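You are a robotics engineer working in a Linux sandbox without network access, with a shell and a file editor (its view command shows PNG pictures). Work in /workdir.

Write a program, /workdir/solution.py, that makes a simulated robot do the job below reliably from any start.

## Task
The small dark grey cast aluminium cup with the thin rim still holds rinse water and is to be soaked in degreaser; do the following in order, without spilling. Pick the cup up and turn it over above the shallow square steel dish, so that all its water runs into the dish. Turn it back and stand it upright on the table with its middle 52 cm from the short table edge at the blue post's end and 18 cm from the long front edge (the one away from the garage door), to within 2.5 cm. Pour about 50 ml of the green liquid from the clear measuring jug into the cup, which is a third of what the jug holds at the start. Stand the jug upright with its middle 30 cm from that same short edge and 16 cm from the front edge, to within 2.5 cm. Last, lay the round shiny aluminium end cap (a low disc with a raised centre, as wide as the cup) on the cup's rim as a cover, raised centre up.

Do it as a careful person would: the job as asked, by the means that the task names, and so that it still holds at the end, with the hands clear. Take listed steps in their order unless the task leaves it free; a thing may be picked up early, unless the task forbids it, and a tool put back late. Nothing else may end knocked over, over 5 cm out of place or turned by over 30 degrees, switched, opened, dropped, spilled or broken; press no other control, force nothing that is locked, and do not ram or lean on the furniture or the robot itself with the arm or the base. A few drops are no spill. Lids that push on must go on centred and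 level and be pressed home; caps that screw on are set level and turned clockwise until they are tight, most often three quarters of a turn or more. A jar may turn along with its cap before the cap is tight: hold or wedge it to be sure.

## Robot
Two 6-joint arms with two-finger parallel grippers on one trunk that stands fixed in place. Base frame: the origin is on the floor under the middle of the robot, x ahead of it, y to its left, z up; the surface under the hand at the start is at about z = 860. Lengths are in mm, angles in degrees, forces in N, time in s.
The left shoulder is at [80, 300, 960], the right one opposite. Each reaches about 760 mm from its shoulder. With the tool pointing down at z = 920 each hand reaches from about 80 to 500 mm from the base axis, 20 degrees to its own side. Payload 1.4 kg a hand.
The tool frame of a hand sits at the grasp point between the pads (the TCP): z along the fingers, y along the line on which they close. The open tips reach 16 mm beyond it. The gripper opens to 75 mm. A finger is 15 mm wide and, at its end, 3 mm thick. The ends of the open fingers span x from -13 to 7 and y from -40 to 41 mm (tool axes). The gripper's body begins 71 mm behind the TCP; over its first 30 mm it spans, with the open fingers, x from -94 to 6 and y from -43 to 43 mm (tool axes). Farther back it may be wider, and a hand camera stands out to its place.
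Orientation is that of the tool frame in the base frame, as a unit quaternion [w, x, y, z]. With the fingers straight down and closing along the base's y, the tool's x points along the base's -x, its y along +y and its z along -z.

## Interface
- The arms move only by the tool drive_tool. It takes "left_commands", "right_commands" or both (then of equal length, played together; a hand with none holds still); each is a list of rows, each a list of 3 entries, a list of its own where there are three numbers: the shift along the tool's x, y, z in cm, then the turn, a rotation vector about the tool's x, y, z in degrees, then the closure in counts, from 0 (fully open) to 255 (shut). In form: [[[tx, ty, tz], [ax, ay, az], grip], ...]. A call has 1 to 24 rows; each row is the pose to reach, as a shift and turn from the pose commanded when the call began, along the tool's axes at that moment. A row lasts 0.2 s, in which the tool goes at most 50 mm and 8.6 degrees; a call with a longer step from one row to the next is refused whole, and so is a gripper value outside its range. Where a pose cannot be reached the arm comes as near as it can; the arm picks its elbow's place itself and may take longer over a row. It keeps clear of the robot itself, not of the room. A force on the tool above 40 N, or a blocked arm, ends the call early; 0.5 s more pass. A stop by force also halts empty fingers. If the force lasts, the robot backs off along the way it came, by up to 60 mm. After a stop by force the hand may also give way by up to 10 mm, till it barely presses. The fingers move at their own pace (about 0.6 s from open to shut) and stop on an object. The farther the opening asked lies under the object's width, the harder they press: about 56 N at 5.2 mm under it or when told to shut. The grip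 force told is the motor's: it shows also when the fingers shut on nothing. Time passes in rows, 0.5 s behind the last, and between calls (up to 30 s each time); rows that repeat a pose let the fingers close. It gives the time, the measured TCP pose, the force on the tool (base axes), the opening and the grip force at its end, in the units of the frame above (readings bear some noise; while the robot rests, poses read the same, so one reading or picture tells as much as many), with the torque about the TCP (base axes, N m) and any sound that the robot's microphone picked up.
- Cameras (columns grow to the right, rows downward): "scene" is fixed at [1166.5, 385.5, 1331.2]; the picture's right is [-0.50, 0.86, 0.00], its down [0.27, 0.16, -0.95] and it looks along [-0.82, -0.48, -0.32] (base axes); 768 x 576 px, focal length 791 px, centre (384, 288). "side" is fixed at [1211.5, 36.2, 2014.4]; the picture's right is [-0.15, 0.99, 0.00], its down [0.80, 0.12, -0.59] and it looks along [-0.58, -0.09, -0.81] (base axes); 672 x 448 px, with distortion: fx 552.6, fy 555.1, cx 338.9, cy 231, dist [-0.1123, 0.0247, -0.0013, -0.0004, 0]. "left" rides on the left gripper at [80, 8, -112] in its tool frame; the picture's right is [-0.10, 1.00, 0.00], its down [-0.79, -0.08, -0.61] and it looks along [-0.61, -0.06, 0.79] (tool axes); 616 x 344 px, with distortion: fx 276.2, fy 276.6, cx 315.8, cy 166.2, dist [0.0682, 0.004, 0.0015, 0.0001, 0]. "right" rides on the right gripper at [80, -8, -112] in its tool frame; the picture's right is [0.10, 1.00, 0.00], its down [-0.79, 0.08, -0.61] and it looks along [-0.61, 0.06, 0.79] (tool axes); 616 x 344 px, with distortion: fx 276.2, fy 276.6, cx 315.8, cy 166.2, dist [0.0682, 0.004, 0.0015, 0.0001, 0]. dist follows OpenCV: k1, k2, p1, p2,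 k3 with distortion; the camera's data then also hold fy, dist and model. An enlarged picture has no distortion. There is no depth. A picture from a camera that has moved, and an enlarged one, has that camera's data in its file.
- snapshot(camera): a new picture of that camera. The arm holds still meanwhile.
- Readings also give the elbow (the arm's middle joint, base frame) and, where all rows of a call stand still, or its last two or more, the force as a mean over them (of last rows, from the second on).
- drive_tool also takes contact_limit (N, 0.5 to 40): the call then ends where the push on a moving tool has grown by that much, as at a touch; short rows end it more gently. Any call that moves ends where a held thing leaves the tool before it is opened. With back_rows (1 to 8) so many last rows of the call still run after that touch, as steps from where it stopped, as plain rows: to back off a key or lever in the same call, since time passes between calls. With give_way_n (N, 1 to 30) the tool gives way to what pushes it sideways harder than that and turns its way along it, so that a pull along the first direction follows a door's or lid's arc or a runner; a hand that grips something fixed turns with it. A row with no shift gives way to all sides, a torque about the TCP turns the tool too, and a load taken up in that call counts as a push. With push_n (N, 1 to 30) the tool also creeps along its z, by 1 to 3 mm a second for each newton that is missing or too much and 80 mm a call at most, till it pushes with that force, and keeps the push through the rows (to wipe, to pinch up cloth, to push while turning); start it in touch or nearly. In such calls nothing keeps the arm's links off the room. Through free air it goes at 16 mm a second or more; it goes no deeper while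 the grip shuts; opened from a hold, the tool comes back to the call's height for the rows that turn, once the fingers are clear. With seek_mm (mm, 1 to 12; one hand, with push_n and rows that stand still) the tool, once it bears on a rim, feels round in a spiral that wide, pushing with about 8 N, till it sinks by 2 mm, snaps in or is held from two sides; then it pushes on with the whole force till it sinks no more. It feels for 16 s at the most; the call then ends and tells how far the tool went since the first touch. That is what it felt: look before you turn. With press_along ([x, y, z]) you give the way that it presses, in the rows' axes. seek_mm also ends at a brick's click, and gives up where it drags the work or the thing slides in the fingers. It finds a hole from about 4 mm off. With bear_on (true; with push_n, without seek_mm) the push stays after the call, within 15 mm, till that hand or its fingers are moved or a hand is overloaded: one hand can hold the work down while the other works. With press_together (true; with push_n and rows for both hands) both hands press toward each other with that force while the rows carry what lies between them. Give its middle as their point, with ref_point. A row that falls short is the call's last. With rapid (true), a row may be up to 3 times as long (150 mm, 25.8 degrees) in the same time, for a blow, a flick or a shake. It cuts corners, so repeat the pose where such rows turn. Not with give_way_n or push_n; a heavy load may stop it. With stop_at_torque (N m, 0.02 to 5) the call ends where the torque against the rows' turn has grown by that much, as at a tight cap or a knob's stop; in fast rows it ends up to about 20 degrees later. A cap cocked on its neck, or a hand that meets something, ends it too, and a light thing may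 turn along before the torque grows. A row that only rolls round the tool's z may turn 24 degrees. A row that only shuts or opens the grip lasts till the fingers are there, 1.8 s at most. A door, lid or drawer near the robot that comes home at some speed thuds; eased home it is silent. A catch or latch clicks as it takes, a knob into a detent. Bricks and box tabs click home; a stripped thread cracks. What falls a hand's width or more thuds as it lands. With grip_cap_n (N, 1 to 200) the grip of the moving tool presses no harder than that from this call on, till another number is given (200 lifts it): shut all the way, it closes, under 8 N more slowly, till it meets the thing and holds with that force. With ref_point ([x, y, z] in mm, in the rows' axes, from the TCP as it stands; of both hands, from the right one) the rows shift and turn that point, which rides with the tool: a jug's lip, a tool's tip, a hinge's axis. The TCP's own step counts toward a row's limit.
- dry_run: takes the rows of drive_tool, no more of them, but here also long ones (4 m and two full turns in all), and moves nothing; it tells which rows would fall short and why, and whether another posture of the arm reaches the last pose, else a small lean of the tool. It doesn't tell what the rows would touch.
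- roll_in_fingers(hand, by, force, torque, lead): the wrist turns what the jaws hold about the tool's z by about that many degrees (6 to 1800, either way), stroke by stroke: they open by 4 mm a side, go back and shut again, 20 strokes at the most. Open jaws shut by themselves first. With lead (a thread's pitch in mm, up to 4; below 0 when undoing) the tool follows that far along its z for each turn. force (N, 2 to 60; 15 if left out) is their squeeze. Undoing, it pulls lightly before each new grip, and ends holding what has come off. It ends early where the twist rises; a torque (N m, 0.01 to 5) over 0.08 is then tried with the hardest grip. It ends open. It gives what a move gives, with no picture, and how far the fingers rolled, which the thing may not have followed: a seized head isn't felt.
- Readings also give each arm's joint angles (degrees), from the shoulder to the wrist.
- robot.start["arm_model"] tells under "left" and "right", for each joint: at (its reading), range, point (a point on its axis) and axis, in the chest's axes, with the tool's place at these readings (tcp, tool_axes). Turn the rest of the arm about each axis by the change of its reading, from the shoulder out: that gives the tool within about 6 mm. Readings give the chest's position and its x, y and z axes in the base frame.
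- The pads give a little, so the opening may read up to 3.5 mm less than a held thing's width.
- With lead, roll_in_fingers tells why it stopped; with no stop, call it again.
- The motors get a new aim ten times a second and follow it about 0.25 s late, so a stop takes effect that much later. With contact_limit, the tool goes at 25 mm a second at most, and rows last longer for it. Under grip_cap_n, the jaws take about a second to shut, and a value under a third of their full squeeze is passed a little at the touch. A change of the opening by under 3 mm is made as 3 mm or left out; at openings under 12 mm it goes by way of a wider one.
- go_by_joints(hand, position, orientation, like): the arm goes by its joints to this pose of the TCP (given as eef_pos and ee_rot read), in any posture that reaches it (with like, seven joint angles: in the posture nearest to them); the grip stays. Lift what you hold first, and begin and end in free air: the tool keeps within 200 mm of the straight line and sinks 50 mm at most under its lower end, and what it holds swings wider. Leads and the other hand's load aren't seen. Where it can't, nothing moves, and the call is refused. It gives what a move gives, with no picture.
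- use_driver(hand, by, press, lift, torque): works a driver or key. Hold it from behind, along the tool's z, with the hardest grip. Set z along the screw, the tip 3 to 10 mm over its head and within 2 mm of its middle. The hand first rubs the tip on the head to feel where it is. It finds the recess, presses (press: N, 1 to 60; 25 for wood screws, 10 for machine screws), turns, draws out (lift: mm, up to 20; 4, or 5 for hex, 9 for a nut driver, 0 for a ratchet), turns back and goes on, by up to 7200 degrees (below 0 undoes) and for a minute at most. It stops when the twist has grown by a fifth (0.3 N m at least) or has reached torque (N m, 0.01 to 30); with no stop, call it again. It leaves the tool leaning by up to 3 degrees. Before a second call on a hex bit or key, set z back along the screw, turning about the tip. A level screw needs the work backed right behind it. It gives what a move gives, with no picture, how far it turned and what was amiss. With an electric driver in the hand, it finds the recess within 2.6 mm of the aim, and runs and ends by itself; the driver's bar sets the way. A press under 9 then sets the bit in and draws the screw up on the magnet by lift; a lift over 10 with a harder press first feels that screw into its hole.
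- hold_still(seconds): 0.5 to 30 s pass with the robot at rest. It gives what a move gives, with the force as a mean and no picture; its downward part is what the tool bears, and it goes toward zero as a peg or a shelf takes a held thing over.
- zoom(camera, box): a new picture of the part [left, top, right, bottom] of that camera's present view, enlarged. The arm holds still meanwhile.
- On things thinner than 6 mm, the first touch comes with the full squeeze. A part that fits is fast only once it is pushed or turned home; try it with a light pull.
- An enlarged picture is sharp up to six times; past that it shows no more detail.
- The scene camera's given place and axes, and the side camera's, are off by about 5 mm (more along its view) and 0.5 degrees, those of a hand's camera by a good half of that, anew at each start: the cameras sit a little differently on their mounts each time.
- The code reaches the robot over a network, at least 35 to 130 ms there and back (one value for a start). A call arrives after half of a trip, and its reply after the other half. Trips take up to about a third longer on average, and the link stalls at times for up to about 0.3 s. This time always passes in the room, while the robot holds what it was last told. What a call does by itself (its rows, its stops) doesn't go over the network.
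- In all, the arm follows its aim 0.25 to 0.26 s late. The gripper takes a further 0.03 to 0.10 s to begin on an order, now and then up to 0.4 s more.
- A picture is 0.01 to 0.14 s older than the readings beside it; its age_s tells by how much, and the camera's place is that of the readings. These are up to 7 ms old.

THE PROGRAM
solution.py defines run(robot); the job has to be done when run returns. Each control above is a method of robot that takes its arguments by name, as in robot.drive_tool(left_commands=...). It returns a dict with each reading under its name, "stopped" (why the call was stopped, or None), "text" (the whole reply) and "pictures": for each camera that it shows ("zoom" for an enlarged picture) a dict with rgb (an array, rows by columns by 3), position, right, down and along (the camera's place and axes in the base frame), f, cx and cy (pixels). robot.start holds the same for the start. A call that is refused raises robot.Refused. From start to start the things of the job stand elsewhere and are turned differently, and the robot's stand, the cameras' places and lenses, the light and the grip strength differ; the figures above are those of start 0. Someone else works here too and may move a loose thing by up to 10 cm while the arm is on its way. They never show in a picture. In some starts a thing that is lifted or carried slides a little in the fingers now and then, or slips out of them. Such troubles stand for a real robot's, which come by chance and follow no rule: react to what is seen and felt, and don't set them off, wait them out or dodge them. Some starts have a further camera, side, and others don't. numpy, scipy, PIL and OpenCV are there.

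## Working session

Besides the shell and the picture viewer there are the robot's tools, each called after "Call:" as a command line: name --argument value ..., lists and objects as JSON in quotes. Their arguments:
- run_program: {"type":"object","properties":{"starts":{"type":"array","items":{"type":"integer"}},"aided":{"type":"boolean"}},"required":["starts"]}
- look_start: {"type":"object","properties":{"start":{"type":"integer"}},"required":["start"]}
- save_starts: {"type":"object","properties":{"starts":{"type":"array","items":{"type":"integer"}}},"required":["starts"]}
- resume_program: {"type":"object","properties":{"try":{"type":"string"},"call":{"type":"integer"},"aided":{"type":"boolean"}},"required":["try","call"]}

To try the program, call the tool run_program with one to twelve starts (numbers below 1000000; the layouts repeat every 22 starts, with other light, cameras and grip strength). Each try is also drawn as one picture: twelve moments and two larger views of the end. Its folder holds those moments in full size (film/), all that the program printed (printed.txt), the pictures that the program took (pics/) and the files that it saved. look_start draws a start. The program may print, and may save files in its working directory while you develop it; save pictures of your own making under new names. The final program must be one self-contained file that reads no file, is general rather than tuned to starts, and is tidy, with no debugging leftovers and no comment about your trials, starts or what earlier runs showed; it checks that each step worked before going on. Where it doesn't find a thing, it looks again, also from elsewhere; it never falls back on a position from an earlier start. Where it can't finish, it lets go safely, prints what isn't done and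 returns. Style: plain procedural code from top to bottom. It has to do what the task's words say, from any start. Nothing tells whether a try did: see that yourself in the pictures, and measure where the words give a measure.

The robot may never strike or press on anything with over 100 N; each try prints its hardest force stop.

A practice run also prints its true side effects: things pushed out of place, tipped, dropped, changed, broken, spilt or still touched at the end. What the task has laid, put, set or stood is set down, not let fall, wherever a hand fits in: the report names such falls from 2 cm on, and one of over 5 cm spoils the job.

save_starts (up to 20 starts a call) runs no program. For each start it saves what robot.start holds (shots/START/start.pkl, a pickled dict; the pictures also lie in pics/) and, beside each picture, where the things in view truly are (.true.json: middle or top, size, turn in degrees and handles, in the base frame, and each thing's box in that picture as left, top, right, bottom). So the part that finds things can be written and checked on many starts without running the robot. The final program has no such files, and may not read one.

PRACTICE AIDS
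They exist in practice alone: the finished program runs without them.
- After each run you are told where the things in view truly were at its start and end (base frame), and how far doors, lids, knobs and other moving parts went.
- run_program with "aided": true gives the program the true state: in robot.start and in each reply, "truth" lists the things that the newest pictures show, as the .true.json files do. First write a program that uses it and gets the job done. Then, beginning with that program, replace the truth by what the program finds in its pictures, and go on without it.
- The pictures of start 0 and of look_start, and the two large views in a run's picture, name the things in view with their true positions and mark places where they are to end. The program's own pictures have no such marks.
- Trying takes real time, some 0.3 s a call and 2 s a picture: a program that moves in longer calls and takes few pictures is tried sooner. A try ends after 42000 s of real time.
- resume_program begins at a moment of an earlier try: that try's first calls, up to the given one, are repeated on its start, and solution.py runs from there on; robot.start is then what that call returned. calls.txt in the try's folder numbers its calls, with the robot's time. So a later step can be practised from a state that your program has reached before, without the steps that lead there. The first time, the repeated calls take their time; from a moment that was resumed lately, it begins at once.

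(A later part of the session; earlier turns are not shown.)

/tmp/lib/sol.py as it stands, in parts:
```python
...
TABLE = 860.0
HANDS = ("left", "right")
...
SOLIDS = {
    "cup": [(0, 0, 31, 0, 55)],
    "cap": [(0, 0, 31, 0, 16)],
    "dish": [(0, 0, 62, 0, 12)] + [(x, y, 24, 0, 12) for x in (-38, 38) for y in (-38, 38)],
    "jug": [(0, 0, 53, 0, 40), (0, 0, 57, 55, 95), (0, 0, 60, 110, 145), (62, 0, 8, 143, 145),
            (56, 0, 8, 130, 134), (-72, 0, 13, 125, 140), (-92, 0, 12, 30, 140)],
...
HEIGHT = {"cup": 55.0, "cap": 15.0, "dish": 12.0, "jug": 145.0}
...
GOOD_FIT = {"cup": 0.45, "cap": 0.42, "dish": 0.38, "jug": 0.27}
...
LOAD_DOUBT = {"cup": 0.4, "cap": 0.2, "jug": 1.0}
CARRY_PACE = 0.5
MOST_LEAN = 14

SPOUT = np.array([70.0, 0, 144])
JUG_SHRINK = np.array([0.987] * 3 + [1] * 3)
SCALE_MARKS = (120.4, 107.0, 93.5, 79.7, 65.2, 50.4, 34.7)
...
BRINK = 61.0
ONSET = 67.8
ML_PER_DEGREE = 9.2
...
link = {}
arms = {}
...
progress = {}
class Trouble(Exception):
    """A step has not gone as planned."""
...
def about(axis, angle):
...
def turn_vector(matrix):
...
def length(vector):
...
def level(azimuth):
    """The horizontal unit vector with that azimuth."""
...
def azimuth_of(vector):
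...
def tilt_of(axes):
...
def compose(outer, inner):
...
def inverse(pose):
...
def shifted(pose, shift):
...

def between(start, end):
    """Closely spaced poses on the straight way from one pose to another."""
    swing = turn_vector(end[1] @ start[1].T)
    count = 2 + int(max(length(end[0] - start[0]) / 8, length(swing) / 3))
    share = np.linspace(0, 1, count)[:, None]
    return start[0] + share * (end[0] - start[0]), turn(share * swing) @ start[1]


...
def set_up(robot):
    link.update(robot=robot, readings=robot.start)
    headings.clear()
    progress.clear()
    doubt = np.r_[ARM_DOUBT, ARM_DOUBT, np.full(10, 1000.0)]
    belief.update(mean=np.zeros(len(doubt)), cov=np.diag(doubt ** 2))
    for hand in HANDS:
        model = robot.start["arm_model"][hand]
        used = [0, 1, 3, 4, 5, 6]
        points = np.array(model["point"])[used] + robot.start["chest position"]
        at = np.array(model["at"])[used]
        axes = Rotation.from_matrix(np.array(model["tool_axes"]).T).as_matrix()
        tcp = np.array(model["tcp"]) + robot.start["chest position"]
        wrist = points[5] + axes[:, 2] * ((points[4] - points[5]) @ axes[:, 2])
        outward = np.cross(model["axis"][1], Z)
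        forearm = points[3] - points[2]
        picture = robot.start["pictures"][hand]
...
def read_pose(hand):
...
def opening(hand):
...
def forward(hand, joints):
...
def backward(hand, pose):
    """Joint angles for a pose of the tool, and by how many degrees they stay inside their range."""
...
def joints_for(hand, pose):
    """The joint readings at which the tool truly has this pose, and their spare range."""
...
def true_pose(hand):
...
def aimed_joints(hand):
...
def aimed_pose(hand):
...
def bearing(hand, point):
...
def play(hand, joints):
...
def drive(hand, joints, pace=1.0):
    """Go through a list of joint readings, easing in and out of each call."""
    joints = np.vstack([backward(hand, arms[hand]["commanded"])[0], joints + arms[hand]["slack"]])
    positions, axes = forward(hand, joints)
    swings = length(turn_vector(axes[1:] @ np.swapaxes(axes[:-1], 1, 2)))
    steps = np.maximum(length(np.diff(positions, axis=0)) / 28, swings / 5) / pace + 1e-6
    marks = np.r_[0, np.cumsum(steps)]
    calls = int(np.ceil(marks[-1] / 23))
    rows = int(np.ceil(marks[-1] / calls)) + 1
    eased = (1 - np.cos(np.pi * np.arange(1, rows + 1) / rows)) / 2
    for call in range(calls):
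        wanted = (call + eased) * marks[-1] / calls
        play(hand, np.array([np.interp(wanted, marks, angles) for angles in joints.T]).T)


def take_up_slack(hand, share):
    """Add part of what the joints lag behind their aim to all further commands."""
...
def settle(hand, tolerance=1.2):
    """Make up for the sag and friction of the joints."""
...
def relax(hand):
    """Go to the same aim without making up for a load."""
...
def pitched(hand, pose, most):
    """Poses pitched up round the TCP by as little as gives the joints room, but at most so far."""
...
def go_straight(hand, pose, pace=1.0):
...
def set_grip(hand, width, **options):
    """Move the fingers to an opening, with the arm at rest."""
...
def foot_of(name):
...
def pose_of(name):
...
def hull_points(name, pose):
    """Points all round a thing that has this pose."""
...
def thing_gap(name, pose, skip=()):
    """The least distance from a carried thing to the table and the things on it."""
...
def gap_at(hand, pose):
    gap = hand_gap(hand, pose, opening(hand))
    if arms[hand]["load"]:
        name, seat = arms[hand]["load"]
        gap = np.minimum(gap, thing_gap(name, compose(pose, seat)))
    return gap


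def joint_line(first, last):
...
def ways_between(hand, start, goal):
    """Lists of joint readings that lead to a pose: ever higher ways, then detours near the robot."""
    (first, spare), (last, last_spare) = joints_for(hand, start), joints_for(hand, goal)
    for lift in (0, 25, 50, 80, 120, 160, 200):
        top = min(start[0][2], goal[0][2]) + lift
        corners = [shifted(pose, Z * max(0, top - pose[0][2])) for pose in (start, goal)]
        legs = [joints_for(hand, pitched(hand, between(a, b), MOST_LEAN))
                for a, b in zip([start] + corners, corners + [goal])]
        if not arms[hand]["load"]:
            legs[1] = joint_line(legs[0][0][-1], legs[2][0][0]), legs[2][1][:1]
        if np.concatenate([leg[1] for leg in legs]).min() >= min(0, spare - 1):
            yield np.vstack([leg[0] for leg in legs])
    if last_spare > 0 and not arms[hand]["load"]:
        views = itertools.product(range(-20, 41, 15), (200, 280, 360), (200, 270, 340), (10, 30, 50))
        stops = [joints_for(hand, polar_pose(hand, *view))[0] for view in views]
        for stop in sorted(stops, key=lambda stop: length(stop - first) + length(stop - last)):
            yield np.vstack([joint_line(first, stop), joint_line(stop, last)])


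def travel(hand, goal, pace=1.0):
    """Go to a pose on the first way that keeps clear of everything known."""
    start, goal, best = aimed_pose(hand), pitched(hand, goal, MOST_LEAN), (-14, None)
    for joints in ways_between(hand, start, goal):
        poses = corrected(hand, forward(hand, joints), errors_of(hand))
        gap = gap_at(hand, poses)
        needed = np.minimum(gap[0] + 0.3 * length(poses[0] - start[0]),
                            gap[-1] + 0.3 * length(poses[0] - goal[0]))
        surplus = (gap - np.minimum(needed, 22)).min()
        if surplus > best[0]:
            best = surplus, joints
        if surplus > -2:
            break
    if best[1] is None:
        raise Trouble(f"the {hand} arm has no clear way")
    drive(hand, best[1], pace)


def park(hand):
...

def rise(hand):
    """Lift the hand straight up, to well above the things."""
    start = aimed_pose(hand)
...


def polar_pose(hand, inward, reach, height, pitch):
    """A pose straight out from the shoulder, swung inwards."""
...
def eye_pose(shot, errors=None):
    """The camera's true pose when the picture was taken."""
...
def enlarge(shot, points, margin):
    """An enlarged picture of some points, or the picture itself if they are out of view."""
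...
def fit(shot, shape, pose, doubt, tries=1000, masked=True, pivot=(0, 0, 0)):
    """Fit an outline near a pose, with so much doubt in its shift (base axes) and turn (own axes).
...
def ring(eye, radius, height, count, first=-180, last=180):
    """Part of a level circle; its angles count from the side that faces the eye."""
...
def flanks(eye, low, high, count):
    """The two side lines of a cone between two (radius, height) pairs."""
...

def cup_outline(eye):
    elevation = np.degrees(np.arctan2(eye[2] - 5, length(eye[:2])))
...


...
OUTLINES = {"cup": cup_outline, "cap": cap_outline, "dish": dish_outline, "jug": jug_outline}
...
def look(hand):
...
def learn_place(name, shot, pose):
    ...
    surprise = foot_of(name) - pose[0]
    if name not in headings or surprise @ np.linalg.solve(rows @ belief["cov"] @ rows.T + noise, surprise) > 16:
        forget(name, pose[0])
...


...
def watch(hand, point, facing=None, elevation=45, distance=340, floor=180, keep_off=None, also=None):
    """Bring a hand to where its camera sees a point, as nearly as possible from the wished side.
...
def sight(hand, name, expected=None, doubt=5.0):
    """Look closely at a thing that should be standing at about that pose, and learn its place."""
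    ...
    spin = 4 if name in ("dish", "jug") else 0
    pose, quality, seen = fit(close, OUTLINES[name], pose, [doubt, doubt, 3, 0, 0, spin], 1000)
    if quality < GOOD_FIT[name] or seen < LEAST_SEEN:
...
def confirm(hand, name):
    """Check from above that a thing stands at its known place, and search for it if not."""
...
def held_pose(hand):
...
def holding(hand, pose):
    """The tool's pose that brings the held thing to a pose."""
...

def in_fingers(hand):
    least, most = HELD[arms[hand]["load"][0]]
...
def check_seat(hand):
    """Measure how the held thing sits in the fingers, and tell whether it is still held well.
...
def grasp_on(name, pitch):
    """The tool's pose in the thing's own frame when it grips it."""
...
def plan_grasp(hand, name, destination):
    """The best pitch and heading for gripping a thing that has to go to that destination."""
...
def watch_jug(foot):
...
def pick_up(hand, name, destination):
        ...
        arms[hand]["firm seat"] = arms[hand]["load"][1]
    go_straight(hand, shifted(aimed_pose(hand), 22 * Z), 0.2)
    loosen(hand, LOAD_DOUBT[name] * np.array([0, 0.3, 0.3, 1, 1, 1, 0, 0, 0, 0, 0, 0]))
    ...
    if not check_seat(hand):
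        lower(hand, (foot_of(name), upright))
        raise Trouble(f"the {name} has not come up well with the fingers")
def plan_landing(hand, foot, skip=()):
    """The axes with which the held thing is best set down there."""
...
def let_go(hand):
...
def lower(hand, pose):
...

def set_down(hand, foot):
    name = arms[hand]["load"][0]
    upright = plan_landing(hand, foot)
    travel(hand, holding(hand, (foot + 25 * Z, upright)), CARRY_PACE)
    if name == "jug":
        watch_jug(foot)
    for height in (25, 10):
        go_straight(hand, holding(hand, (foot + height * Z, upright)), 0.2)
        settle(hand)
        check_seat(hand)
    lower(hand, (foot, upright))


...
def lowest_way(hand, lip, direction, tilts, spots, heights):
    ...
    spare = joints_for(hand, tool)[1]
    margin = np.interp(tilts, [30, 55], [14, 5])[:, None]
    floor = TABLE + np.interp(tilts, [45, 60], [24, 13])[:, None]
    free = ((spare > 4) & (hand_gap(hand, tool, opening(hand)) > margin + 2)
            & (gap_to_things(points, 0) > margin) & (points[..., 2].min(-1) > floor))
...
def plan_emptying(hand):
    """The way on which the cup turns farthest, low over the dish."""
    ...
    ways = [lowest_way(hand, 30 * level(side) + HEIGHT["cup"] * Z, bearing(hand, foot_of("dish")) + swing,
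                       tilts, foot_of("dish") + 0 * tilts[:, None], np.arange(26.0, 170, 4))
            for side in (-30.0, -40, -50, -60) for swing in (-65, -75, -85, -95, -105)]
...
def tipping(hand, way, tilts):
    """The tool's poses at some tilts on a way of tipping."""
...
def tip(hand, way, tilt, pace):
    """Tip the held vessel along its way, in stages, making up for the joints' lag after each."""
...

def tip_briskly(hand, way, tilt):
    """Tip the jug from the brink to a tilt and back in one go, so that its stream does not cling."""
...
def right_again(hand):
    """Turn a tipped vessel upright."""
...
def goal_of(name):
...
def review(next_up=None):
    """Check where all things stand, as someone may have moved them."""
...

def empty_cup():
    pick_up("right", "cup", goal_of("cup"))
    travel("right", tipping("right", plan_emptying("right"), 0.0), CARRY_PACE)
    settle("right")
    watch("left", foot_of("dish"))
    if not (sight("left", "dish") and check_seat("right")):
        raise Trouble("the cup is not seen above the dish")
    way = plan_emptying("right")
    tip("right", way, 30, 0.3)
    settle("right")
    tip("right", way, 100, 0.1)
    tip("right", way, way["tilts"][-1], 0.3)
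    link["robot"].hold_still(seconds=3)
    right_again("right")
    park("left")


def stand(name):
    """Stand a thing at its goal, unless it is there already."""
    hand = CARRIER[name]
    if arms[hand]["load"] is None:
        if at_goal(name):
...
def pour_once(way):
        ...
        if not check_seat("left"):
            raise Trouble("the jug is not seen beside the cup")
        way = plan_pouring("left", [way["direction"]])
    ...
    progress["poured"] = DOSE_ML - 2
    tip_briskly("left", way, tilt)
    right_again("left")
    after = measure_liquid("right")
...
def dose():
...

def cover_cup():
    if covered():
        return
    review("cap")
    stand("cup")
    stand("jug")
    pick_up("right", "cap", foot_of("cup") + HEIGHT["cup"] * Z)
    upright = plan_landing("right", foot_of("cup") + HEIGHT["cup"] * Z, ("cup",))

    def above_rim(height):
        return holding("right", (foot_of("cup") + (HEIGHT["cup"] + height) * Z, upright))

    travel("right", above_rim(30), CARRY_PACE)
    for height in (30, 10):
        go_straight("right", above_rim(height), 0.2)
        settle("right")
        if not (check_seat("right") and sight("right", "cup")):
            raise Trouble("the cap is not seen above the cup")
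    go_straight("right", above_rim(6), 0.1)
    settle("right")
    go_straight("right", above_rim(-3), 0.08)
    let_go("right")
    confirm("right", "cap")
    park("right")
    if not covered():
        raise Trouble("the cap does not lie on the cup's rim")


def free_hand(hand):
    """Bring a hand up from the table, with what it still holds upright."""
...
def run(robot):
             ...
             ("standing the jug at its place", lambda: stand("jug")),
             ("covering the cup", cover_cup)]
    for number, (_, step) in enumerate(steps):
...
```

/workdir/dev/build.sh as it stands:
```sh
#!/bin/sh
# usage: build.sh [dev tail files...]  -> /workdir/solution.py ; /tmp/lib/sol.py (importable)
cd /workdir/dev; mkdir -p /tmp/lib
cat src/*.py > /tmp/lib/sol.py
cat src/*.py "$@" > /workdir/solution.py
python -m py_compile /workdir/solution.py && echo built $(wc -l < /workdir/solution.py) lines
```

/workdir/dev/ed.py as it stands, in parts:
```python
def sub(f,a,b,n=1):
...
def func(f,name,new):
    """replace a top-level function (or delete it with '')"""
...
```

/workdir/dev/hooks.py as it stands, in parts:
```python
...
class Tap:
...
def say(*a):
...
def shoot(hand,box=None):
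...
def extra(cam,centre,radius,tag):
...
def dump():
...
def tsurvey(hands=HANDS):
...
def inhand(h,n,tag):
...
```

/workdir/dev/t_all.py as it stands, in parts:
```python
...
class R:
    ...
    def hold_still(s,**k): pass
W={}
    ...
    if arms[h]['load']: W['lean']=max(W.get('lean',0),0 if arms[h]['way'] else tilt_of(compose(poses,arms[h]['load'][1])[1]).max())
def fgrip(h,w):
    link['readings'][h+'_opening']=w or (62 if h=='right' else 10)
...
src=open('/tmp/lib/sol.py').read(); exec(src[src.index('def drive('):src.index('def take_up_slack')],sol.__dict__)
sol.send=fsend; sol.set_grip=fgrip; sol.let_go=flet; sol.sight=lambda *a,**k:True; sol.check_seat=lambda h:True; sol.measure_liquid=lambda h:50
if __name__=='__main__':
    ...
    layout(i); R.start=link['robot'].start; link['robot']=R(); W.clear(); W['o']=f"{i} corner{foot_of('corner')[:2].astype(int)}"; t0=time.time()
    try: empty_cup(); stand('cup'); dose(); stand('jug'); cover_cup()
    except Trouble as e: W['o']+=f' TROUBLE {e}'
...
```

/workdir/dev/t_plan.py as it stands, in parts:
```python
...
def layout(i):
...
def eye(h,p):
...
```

```bash
cd /workdir/dev; cat ed.py; cat > /tmp/e.py <<'EOF'
import sys; sys.path.insert(0,'/workdir/dev')
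from ed import *
# --- emptying in one steady turn
func('60','tip_briskly','''def tip_briskly(hand, way, tilts):
    """Tip the held vessel in one go, a tilt a row: a steady stream neither clings nor spatters."""
    take_up_slack(hand, 0.6)
    play(hand, joints_for(hand, tipping(hand, way, tilts))[0] + arms[hand]["slack"])
''')
sub('60','''    margin = np.interp(tilts, [30, 55], [14, 5])[:, None]
    floor = TABLE + np.interp(tilts, [45, 60], [24, 13])[:, None]
''','''    margin = np.interp(tilts, [30, 55], TIPPING_ROOM[name])[:, None]
    floor = TABLE + np.interp(tilts, [45, 60], [20, 13])[:, None]
''')
sub('60','np.arange(26.0, 170, 4))','np.arange(28.0, 150, 3))')
sub('10','''CARRY_PACE = 0.5
''','''CARRY_PACE = 0.5
CARRY_ROOM = {"cup": 14, "cap": 18, "jug": 20}
TIPPING_ROOM = {"cup": (11, 9), "jug": (14, 5)}
HAND_ROOM = 22
''')
sub('10','ONSET = 67.8','ONSET = 68.4')
sub('10','''def between(start, end):''','''def eased(count):
    """So many shares that lead from 0 to 1, setting off and ending gently."""
    return (1 - np.cos(np.pi * np.arange(1, count + 1) / count)) / 2


def between(start, end):''')
sub('20','''    eased = (1 - np.cos(np.pi * np.arange(1, rows + 1) / rows)) / 2
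''','')
sub('20','(call + eased) *','(call + eased(rows)) *')
sub('20','gap = np.minimum(gap, thing_gap(name, compose(pose, seat)))','gap = np.minimum(gap, thing_gap(name, compose(pose, seat)) + HAND_ROOM - CARRY_ROOM[name])')
sub('20','np.minimum(needed, 22)','np.minimum(needed, HAND_ROOM)')
sub('20','(0, 25, 50, 80, 120, 160, 200)','(0, 6, 12, 20, 35, 55, 80, 120, 160, 200)')
sub('30','surprise) > 16:','surprise) > 12:')
func('30','cup_outline','''def wall_outline(eye):
    lean = np.clip(np.arctan2(eye[2] - 5, length(eye[:2])), 0, None)
    heel = (31, 10) if 7 * np.sin(lean) > 10 * np.cos(lean) else (24, 0.3)
    return np.vstack([flanks(eye, (31, 12), (31, 54), 12), ring(eye, *heel, 10, -55, 55)])


def cup_outline(eye):
    if eye[2] < 60:
        return np.vstack([wall_outline(eye), ring(eye, 31, 54.7, 22, -75, 75)])
    return np.vstack([wall_outline(eye), ring(eye, 31, 54.7, 36), ring(eye, 28, 55, 36)])
''')
sub('40','''    pose, quality, seen = fit(close, OUTLINES[name], pose,''','''    outline = wall_outline if name == "cup" and progress.get("cap raised") else OUTLINES[name]
    pose, quality, seen = fit(close, outline, pose,''')
sub('50','shifted(aimed_pose(hand), 22 * Z), 0.2)','shifted(aimed_pose(hand), (CARRY_ROOM[name] + 2) * Z), 0.2)')
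sub('50','''def in_fingers(hand):''','''def resting(hand, foot, upright):
    """The tool's pose that brings the held thing down on a spot, leaning if the arm's reach needs it."""
    name, seat = arms[hand]["load"]
    axes = pitched(hand, holding(hand, (foot, upright)), MOST_LEAN)[1] @ seat[1]
    return holding(hand, (foot + SOLIDS[name][0][2] * length(axes[:2, 2]) * Z, axes))


def in_fingers(hand):''')
func('50','lower','''def lower(hand, foot, upright):
    go_straight(hand, resting(hand, foot - 3 * Z, upright), 0.08)
    relax(hand)
    let_go(hand)
''')
sub('50','lower(hand, (foot_of(name), upright))','lower(hand, foot_of(name), upright)')
func('50','set_down','''def set_down(hand, foot):
    name = arms[hand]["load"][0]
    upright = plan_landing(hand, foot)
    travel(hand, resting(hand, foot + (CARRY_ROOM[name] + 4) * Z, upright), CARRY_PACE)
    if name == "jug":
        watch_jug(foot)
    check_seat(hand)
    go_straight(hand, resting(hand, foot + 10 * Z, upright), 0.2)
    settle(hand)
    check_seat(hand)
    lower(hand, foot, upright)
''')
func('70','empty_cup','''def empty_cup():
    pick_up("right", "cup", goal_of("cup"))
    travel("right", tipping("right", plan_emptying("right"), 0.0), CARRY_PACE)
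    watch("left", foot_of("dish"))
    if not sight("left", "dish"):
        raise Trouble("the dish is not where it was")
    if not check_seat("right"):
        raise Trouble("the cup does not sit well in the fingers")
    way = plan_emptying("right")
    tip("right", way, 30, 0.3)
    settle("right")
    tilts = np.linspace(30, way["tilts"][-1], 25)
    tip_briskly("right", way, tilts[1:])
    link["robot"].hold_still(seconds=2)
    check_seat("right")
    if tilt_of(held_pose("right")[1]) < 100:
        raise Trouble("the cup has not turned over")
    tip_briskly("right", way, tilts[-2::-1])
    right_again("right")
    park("left")
''')
sub('70','raise Trouble("the jug is not seen beside the cup")','raise Trouble("the jug does not sit well in the fingers")')
sub('70','''    tip_briskly("left", way, tilt)
''','''    tip_briskly("left", way, np.r_[BRINK + (tilt - BRINK) * eased(8), [tilt] * 6,
                                   tilt + (BRINK - 5 - tilt) * eased(8)])
''')
func('70','covered','''def watch_rim():
    """Bring the left camera to where it sees the cup's rim across the right camera's view."""
    rim = foot_of("cup") + HEIGHT["cup"] * Z
    watch("left", rim, bearing("right", rim) - 80, 35, 300, 120)


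def cap_offset(cap):
    """How far a cap near that pose is off the cup's middle, or None if that cannot be seen.

    Each hand camera tells the part that lies across its view.
    """
    ways, amounts = [], []
    for hand in HANDS:
        close = enlarge(look(hand), np.vstack([hull_points("cup", pose_of("cup")), hull_points("cap", cap)]), 18)
        wall, wall_quality, _ = fit(close, wall_outline, pose_of("cup"), [5, 5, 3, 0, 0, 0])
        lid, lid_quality, _ = fit(close, cap_outline, shifted(cap, wall[0] - foot_of("cup")), [4, 4, 3, 1, 2, 0], 2000)
        if wall_quality < GOOD_FIT["cup"] or lid_quality < GOOD_FIT["cap"]:
            return None
        ways.append(level(azimuth_of(wall[0] - eye_pose(close)[0]) + 90))
        amounts.append(ways[-1] @ (lid[0] - wall[0]))
    return np.linalg.pinv(ways) @ amounts


def covered():
    offset = cap_offset(pose_of("cap"))
    return offset is not None and length(offset) < 5
''')
func('70','cover_cup','''def cover_cup():
    if progress.get("cap raised"):
        watch("right", foot_of("cap"))
        watch_rim()
        if covered():
            return
    review("cap")
    stand("cup")
    stand("jug")
    pick_up("right", "cap", foot_of("cup") + HEIGHT["cup"] * Z)
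    upright = plan_landing("right", foot_of("cup") + HEIGHT["cup"] * Z, ("cup",))
    travel("right", resting("right", foot_of("cup") + (HEIGHT["cup"] + 22) * Z, upright), CARRY_PACE)
    if not (check_seat("right") and sight("right", "cup")):
        raise Trouble("the cap is not seen above the cup")
    rim = foot_of("cup") + HEIGHT["cup"] * Z
    go_straight("right", resting("right", rim + 10 * Z, upright), 0.2)
    watch_rim()
    for height in (7, 5, 4):
        go_straight("right", resting("right", rim + height * Z, upright), 0.1)
        settle("right")
        offset = cap_offset(held_pose("right"))
        if offset is None or length(offset) < 1.5:
            break
        rim[:2] = (held_pose("right")[0] - offset)[:2]
    go_straight("right", resting("right", rim - 2 * Z, upright), 0.08)
    let_go("right")
    if not covered():
        raise Trouble("the cap does not lie on the middle of the cup's rim")
''')
sub('70','''             ("covering the cup", cover_cup)]''','''             ("covering the cup", cover_cup),
             ("bringing the hands clear", park_both)]''')
sub('70','''    for hand in HANDS:
        park(hand)
    if len(headings)''','''    park_both()
    if len(headings)''')
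sub('20','''def rise(hand):''','''def park_both():
    for hand in HANDS:
        park(hand)


def rise(hand):''')
EOF
python /tmp/e.py && ./build.sh && sed -i 's/sol.measure_liquid=lambda h:50/sol.measure_liquid=lambda h:50; sol.cap_offset=lambda c:(W.update(o=W["o"]+" "+eye("left",c[0])),np.zeros(3))[1]/' t_all.py && python - <<'EOF'
s=open('/workdir/dev/t_all.py').read()
s=s.replace("def fgrip","    if arms[h]['load'] and not arms[h]['way']: n=arms[h]['load'][0]; W['H'+n]=max(W.get('H'+n,0),(compose(poses,arms[h]['load'][1])[0][:,2]-TABLE).max())\ndef fgrip",1)
s=s.replace("""t{time.time()-t0:.0f}\"""","""t{time.time()-t0:.0f} H{[int(W.get('H'+n,0)) for n in ('cup','jug','cap')]}\"""")
open('/workdir/dev/t_all.py','w').write(s)
EOF
(python t_all.py 0 2 4 6 8 10 12 14 16 18 20 > /tmp/p1.txt 2>&1 &  python t_all.py 1 3 5 7 9 11 13 15 17 19 21 > /tmp/p2.txt 2>&1; wait); cat /tmp/p1.txt /tmp/p2.txt
```

```text
def sub(f,a,b,n=1):
    f=f if '.' in f else __import__('glob').glob(f'/workdir/dev/src/{f}*')[0]
    s=open(f).read(); assert s.count(a)==n,(f,a,s.count(a)); open(f,'w').write(s.replace(a,b))
def func(f,name,new):
    """replace a top-level function (or delete it with '')"""
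    import re
    f=f if '.' in f else __import__('glob').glob(f'/workdir/dev/src/{f}*')[0]
    s=open(f).read(); a=s.index(f'def {name}('); m=re.search(r'\n\n\n(?=\S)',s[a:]); b=a+m.end() if m else len(s)
    new=new.strip('\n'); open(f,'w').write(s[:a]+(new+('\n\n\n' if m else '\n') if new else '')+s[b:])
built 1622 lines
0 corner[390 470] grip(sp42 p52 gap22) cup(lean0 sp64) grip(sp55 p66 gap24) jug(lean0 sp60) grip(sp48 p45 gap-0) az-53 el29 d297 cap(lean0 sp53) az-53 el30 d300 spare6 lean0 t54 H[36, 77, 76]
2 corner[390 520] grip(sp72 p52 gap22) cup(lean0 sp57) grip(sp70 p66 gap24) jug(lean0 sp60) grip(sp61 p45 gap-0) az-49 el34 d296 cap(lean0 sp43) az-49 el35 d300 spare6 lean0 t53 H[27, 77, 76]
4 corner[340 570] grip(sp72 p52 gap22) cup(lean0 sp62) grip(sp64 p66 gap24) jug(lean0 sp43) grip(sp54 p45 gap-0) az-42 el34 d296 cap(lean0 sp49) az-42 el35 d300 spare6 lean0 t41 H[29, 77, 77]
6 corner[440 570] grip(sp59 p52 gap22) cup(lean0 sp21) grip(sp62 p66 gap24) jug(lean0 sp68) grip(sp11 p50 gap-0) az-48 el29 d297 cap(lean0 sp13) az-48 el30 d300 spare6 lean4 t42 H[30, 77, 77]
8 corner[340 520] grip(sp70 p52 gap22) cup(lean0 sp72) grip(sp35 p66 gap24) jug(lean0 sp49) grip(sp61 p45 gap-0) az-46 el34 d296 cap(lean0 sp60) az-46 el35 d300 spare6 lean0 t48 H[29, 77, 76]
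10 corner[390 520] grip(sp52 p52 gap22) cup(lean0 sp57) grip(sp50 p66 gap24) jug(lean0 sp60) grip(sp73 p45 gap-0) az-49 el34 d296 cap(lean0 sp43) az-49 el35 d300 spare6 lean0 t50 H[29, 79, 76]
12 corner[440 570] grip(sp57 p52 gap22) cup(lean0 sp21) grip(sp55 p66 gap24) jug(lean0 sp68) grip(sp12 p50 gap-0) az-48 el29 d297 cap(lean0 sp13) az-48 el30 d300 spare6 lean4 t50 H[30, 77, 77]
14 corner[440 570] grip(sp58 p52 gap22) cup(lean0 sp21) grip(sp59 p66 gap24) jug(lean0 sp68) grip(sp9 p50 gap-0) az-48 el29 d297 cap(lean0 sp13) az-48 el30 d300 spare6 lean5 t40 H[30, 77, 77]
16 corner[490 520] grip(sp74 p52 gap22) cup(lean1 sp7) grip(sp72 p66 gap24) jug(lean0 sp63) grip(sp25 p48 gap-0) az-53 el33 d294 cap(lean6 sp7) az-53 el35 d300 spare5 lean8 t47 H[27, 77, 81]
18 corner[340 570] grip(sp69 p52 gap22) cup(lean0 sp62) grip(sp62 p66 gap24) jug(lean0 sp43) grip(sp68 p45 gap-0) az-42 el34 d296 cap(lean0 sp48) az-42 el35 d300 spare6 lean0 t51 H[35, 79, 76]
20 corner[390 470] grip(sp38 p55 gap15) cup(lean0 sp47) grip(sp50 p66 gap24) jug(lean0 sp60) grip(sp48 p45 gap-0) az-53 el29 d297 cap(lean0 sp53) az-53 el30 d300 spare6 lean0 t48 H[29, 77, 76]
1 corner[390 570] grip(sp20 p52 gap22) cup(lean0 sp45) grip(sp58 p66 gap24) jug(lean0 sp55) grip(sp67 p45 gap-0) az-45 el34 d296 cap(lean0 sp28) az-45 el35 d300 spare6 lean0 t57 H[30, 77, 76]
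3 corner[340 520] grip(sp59 p52 gap22) cup(lean0 sp72) grip(sp39 p66 gap24) jug(lean0 sp49) grip(sp61 p45 gap-0) az-46 el34 d296 cap(lean0 sp60) az-46 el35 d300 spare6 lean0 t53 H[29, 77, 76]
5 corner[390 520] grip(sp65 p52 gap22) cup(lean0 sp57) grip(sp56 p66 gap24) jug(lean0 sp60) grip(sp56 p45 gap-0) az-49 el34 d296 cap(lean0 sp43) az-49 el35 d300 spare6 lean0 t46 H[29, 79, 77]
7 corner[390 570] grip(sp23 p52 gap22) cup(lean0 sp45) grip(sp48 p66 gap24) jug(lean0 sp55) grip(sp32 p45 gap-0) az-45 el34 d296 cap(lean0 sp28) az-45 el35 d300 spare6 lean0 t41 H[30, 77, 77]
9 corner[390 470] grip(sp70 p52 gap22) cup(lean0 sp66) grip(sp61 p66 gap24) jug(lean0 sp60) grip(sp48 p45 gap-0) az-53 el29 d297 cap(lean0 sp53) az-53 el30 d300 spare5 lean0 t51 H[29, 77, 76]
11 corner[390 470] grip(sp53 p52 gap22) cup(lean0 sp66) grip(sp55 p66 gap24) jug(lean0 sp60) grip(sp60 p45 gap-0) az-53 el29 d297 cap(lean0 sp53) az-53 el30 d300 spare6 lean0 t53 H[29, 77, 76]
13 corner[390 570] grip(sp64 p52 gap22) cup(lean0 sp45) grip(sp62 p66 gap24) jug(lean0 sp55) grip(sp32 p45 gap-0) az-45 el34 d296 cap(lean0 sp28) az-45 el35 d300 spare6 lean0 t49 H[30, 77, 77]
15 corner[390 470] grip(sp69 p52 gap22) cup(lean0 sp66) grip(sp62 p66 gap24) jug(lean0 sp60) grip(sp48 p45 gap-0) az-53 el29 d297 cap(lean0 sp53) az-53 el30 d300 spare6 lean0 t40 H[29, 77, 77]
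17 corner[440 470] grip(sp67 p52 gap22) cup(lean0 sp48) grip(sp57 p66 gap24) jug(lean0 sp63) grip(sp57 p45 gap-0) az-56 el29 d297 cap(lean0 sp32) az-56 el30 d300 spare6 lean0 t45 H[30, 77, 76]
19 corner[440 520] grip(sp54 p52 gap22) cup(lean0 sp37) grip(sp62 p66 gap24) jug(lean0 sp68) grip(sp20 p48 gap-0) az-51 el29 d297 cap(lean0 sp27) az-51 el30 d300 spare6 lean2 t50 H[30, 77, 76]
21 corner[390 520] grip(sp53 p52 gap22) cup(lean0 sp57) grip(sp54 p66 gap24) jug(lean0 sp60) grip(sp64 p45 gap-0) az-49 el34 d296 cap(lean0 sp43) az-49 el35 d300 spare6 lean0 t46 H[29, 77, 76]
```

```bash
cd /workdir/dev; cat > /tmp/e.py <<'EOF'
import sys; sys.path.insert(0,'/workdir/dev')
from ed import *
func('20','ways_between','''def ways_between(hand, start, goal):
    """Lists of joint readings that lead to a pose: ever higher ways, then detours near the robot.

    A load stays upright, and goes round a thing rather than over it.
    """
    (first, spare), (last, last_spare) = joints_for(hand, start), joints_for(hand, goal)
    bulges = (0, 35, 70, 105) if arms[hand]["load"] else (0,)
    for lift, bulge in itertools.product((0, 8, 16, 30, 55, 80, 120, 160, 200), bulges):
        top = min(start[0][2], goal[0][2]) + lift
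        corners = [shifted(pose, Z * max(0, top - pose[0][2])) for pose in (start, goal)]
        up, across, down = (between(a, b) for a, b in zip([start] + corners, corners + [goal]))
        across = shifted(across, -bulge * np.sin(np.linspace(0, np.pi, len(across[0])))[:, None] * X)
        if bulge and compose(across, arms[hand]["load"][1])[0][:, 0].min() < foot_of("corner")[0] + 55:
            continue
        legs = [joints_for(hand, pitched(hand, leg, MOST_LEAN)) for leg in (up, across, down)]
        if not arms[hand]["load"]:
            legs[1] = joint_line(legs[0][0][-1], legs[2][0][0]), legs[2][1][:1]
        if np.concatenate([leg[1] for leg in legs]).min() >= min(0, spare - 1):
            yield np.vstack([leg[0] for leg in legs])
    if last_spare > 0 and not arms[hand]["load"]:
        views = itertools.product(range(-20, 41, 15), (200, 280, 360), (200, 270, 340), (10, 30, 50))
        stops = [joints_for(hand, polar_pose(hand, *view))[0] for view in views]
        for stop in sorted(stops, key=lambda stop: length(stop - first) + length(stop - last)):
            yield np.vstack([joint_line(first, stop), joint_line(stop, last)])
''')
EOF
python /tmp/e.py && ./build.sh && cat > /tmp/q.py <<'EOF'
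import sys; sys.path.insert(0,'/workdir/dev')
from t_all import *
_t=sol.travel
def tv(h,g,p=1):
    l=arms[h]['load']
    if l: W['H'+l[0]]=0; a=held_pose(h)[0]-foot_of('corner')
    _t(h,g,p)
    if l: print('  ',l[0],a.round(),(held_pose(h)[0]-foot_of('corner')).round(),int(W['H'+l[0]]),'az',int(azimuth_of(held_pose(h)[1][:,0])))
sol.travel=tv; sol.watch=lambda *a,**k:None
for i in (0,3,16,1):
    layout(i); R.start=link['robot'].start; link['robot']=R(); W.clear(); W['o']=''; print(i)
    empty_cup(); stand('cup'); dose(); stand('jug'); cover_cup()
EOF
python /tmp/q.py
```

```text
built 1629 lines
0
   cup [ 224. -528.   16.] [ 134. -738.   24.] 32 az -64
   cup [ 134. -738.   24.] [ 180. -515.   18.] 25 az 41
   jug [ 188. -361.   22.] [  79. -564.   22.] 38 az 25
   jug [  79. -564.   22.] [ 160. -288.   24.] 77 az 89
   cap [ 250. -620.   20.] [ 180. -515.   77.] 76 az 26
3
   cup [ 218. -507.   16.] [ 112. -678.   24.] 31 az -49
   cup [ 112. -678.   24.] [ 180. -515.   18.] 25 az 33
   jug [ 148. -218.   22.] [  81. -566.   22.] 77 az 27
   jug [  81. -566.   22.] [ 160. -288.   24.] 77 az 90
   cap [ 250. -620.   20.] [ 180. -515.   77.] 76 az 33
16
   cup [  90. -657.   16.] [  67. -774.   24.] 24 az -53
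   cup [  67. -774.   24.] [ 180. -515.   20.] 27 az 21
   jug [ 157. -196.   22.] [  87. -578.   22.] 77 az 34
   jug [  87. -578.   22.] [ 160. -288.   24.] 77 az 90
   cap [ 213. -707.   20.] [ 180. -515.   81.] 81 az 26
1
   cup [ 197. -467.   16.] [  53. -674.   24.] 32 az -41
   cup [  53. -674.   24.] [ 180. -515.   18.] 26 az 34
   jug [ 185. -215.   22.] [  88. -578.   22.] 22 az 34
   jug [  88. -578.   22.] [ 160. -288.   24.] 77 az 89
   cap [ 205. -743.   20.] [ 180. -515.   77.] 76 az 34
```

```bash
cd /workdir/dev; cat > /tmp/e.py <<'EOF'
import sys; sys.path.insert(0,'/workdir/dev')
from ed import *
sub('20','''        across = shifted(across, -bulge * np.sin(np.linspace(0, np.pi, len(across[0])))[:, None] * X)
        if bulge and compose(across, arms[hand]["load"][1])[0][:, 0].min() < foot_of("corner")[0] + 55:
            continue
''','''        if bulge:
            to_edge = compose(across, arms[hand]["load"][1])[0][:, 0] - foot_of("corner")[0] - 58
            nearer = np.clip(to_edge, 0, bulge * np.sin(np.linspace(0, np.pi, len(to_edge))))
            across = shifted(across, -nearer[:, None] * X)
''')
sub('20','(0, 35, 70, 105)','(0, 50, 120)')
EOF
python /tmp/e.py && ./build.sh && python /tmp/q.py | grep jug
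cat > x9.py <<'EOF'
def settle(hand, tolerance=1.2):
    wanted = aimed_joints(hand); goal = forward(hand, wanted); o=[]
    for k in range(5):
        position, axes = read_pose(hand); o+=[position-goal[0]]
        if k==4 or max(length(position - goal[0]), 1.5 * length(turn_vector(axes @ goal[1].T))) < tolerance: break
        take_up_slack(hand, 0.8)
        drive(hand, wanted[None], 0.3)
    say('   settle',hand,*o,'lag',wanted-backward(hand,read_pose(hand))[0],'slack',arms[hand]['slack'])
EOF
cat > v/cap1.py <<'EOF'
def run(robot):
    set_up(Tap(robot)); h='right'
    try:
        tsurvey(('right',)); park('left'); confirm(h,'cap')
        pitch,facing=plan_grasp(h,'cap',foot_of('cap')); up=about(Z,facing)
        def at(dz,back=0):
            t=compose((foot_of('cap')+(dz+2)*Z,up),grasp_on('cap',pitch)); return shifted(t,-back*t[1][:,2])
        travel(h,at(15,55)); settle(h); sight(h,'cap')
        for width,dz in ((54,6),(54,9),(54,11),(54,12.5),(75,-2),(75,2),(75,4)):
            set_grip(h,75); go_straight(h,at(18 if width<60 else 6),0.3); settle(h); sight(h,'cap'); set_grip(h,width)
            go_straight(h,at(dz),0.1)
            if dz not in(6,-2): settle(h)
            set_grip(h,0); tip_=compose(true_pose(h),(np.array([7,0,16.]),np.eye(3)))[0]
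            say('GRIP',width,dz,'corner',tip_-foot_of('cap'),'open',opening(h))
            seat=compose(inverse(true_pose(h)),(foot_of('cap'),up)); arms[h].update({'load':('cap',seat),'firm seat':seat})
            extra('scene',foot_of('cap')+10*Z,50,'grip')
            try:
                go_straight(h,shifted(aimed_pose(h),20*Z),0.2); link['robot'].hold_still(seconds=3)
                k=enlarge(shoot(h),hull_points('cap',held_pose(h)),12); fit(k,cap_outline,held_pose(h),[2,2,2,1,2,0]); inhand(h,'cap','up')
                go_straight(h,at(dz),0.1)
            except Trouble as e: say('TROUBLE',e)
            arms[h]['load']=None; set_grip(h,width); go_straight(h,at(18),0.3)
    except Trouble as e: say('TROUBLE',e); print(e)
    finally: dump()
EOF
./build.sh hooks.py x9.py v/cap1.py
```

```text
built 1630 lines
   jug [ 188. -361.   22.] [  79. -564.   22.] 38 az 25
   jug [  79. -564.   22.] [ 160. -288.   24.] 24 az 89
   jug [ 148. -218.   22.] [  81. -566.   22.] 22 az 27
   jug [  81. -566.   22.] [ 160. -288.   24.] 24 az 90
   jug [ 157. -196.   22.] [  87. -578.   22.] 22 az 34
   jug [  87. -578.   22.] [ 160. -288.   24.] 24 az 90
   jug [ 185. -215.   22.] [  88. -578.   22.] 22 az 34
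   jug [  88. -578.   22.] [ 160. -288.   24.] 24 az 89
built 1739 lines
```

Call:
run_program --starts '[14,2]' --aided true

```text
start 14: the program ran to its end; ended at 185 s after 163 calls; force stops 0; side effects: none; picture: runs/025_start14/film.png
truly, at the start (base frame, mm): cast filter bowl middle [527.0, 61.0, 888.0], turned 14.0 degrees; square weighing dish middle [505.0, -149.0, 866.0], turned -121.0 degrees; table front strip top [575.0, -220.0, 860.0], turned -90.0 degrees; measuring jug middle [561.0, 255.0, 932.0], turned -90.0 degrees; round bearing end cap middle [690.0, -50.0, 868.0], turned -90.0 degrees; set-screw shaft collar middle [750.0, -430.0, 867.0], turned -90.0 degrees; steel spur gear middle [775.0, -355.0, 874.0], turned -90.0 degrees; tin with rust-guard oil middle [765.0, -545.0, 882.0], turned -90.0 degrees
truly, at the end (base frame, mm): cast filter bowl middle [527.0, 61.0, 888.0], turned 14.0 degrees; square weighing dish middle [505.0, -149.0, 866.0], turned -121.0 degrees; table front strip top [575.0, -220.0, 860.0], turned -90.0 degrees; measuring jug middle [561.0, 255.0, 932.0], turned -90.0 degrees; round bearing end cap middle [657.0, -79.0, 868.0], turned -114.0 degrees; steel spur gear middle [775.0, -355.0, 874.0], turned -90.0 degrees; stainless tank lid middle [1000.0, -82.0, 891.0], turned -90.0 degrees; scrubbing brush middle [865.0, -365.0, 877.0], turned -8.0 degrees; bearing inner ring middle [871.0, 213.0, 892.0], turned to 0.0 degrees (shut 0.0, open 360.0); black pillow block bearing middle [873.0, 213.0, 893.0], turned -90.0 degrees; brass terminal plate middle [1019.0, 30.0, 894.0], turned -90.0 degrees; set-screw shaft collar middle [750.0, -430.0, 867.0], turned -90.0 degrees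; flanged bronze bush middle [1062.0, 16.0, 896.0], turned -82.0 degrees; corroded stub shaft middle [1015.0, 139.0, 874.0], turned -90.0 degrees; clevis pin middle [1087.0, -11.0, 891.0], turned -104.0 degrees; push-type grease gun middle [872.0, -455.0, 879.0], turned 2.0 degrees
truly, parts that move: bearing inner ring turns from 0 (shut) to 360 (open) degrees: 0 at the start, 0 to 0 on the way, 0 at the end

start 2: the program ran to its end; ended at 175 s after 160 calls; force stops 0; side effects: none; picture: runs/025_start2/film.png
truly, at the start (base frame, mm): cast filter bowl middle [459.0, 46.0, 888.0], turned -15.0 degrees; square weighing dish middle [452.0, -201.0, 866.0], turned 3.0 degrees; table front strip top [525.0, -270.0, 860.0], turned -90.0 degrees; measuring jug middle [628.0, 225.0, 932.0], turned -90.0 degrees; round bearing end cap middle [611.0, -160.0, 868.0], turned -121.0 degrees; dark v-belt sheave middle [804.0, 302.0, 872.0], turned -90.0 degrees; split coupling cover middle [810.0, 426.0, 892.0], turned -90.0 degrees; steel spur gear middle [725.0, -405.0, 874.0], turned -90.0 degrees; set-screw shaft collar middle [700.0, -480.0, 867.0], turned -90.0 degrees; bearing inner ring middle [821.0, 163.0, 892.0], turned to 0.0 degrees (shut 0.0, open 360.0); black pillow block bearing middle [823.0, 163.0, 893.0], turned -90.0 degrees
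truly, at the end (base frame, mm): cast filter bowl middle [459.0, 46.0, 888.0], turned -15.0 degrees; square weighing dish middle [452.0, -201.0, 866.0], turned 3.0 degrees; table front strip top [525.0, -270.0, 860.0], turned -90.0 degrees; measuring jug middle [628.0, 225.0, 932.0], turned -90.0 degrees; round bearing end cap middle [601.0, -167.0, 868.0], turned -121.0 degrees; steel spur gear middle [725.0, -405.0, 874.0], turned -90.0 degrees; scrubbing brush middle [815.0, -415.0, 877.0], turned -8.0 degrees; set-screw shaft collar middle [700.0, -480.0, 867.0], turned -90.0 degrees; stainless tank lid middle [950.0, -132.0, 891.0], turned -90.0 degrees; brass terminal plate middle [969.0, -20.0, 894.0], turned -90.0 degrees; bearing inner ring middle [821.0, 163.0, 892.0], turned to 0.0 degrees (shut 0.0, open 360.0); black pillow block bearing middle [823.0, 163.0, 893.0], turned -90.0 degrees; push-type grease gun middle [822.0, -505.0, 879.0], turned 2.0 degrees; flanged bronze bush middle [1012.0, -34.0, 896.0], turned -82.0 degrees; tin with rust-guard oil middle [715.0, -595.0, 882.0], turned -90.0 degrees; nylon drain block middle [965.0, -415.0, 890.0], turned -90.0 degrees
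truly, parts that move: bearing inner ring turns from 0 (shut) to 360 (open) degrees: 0 at the start, 0 to 0 on the way, 0 at the end
```

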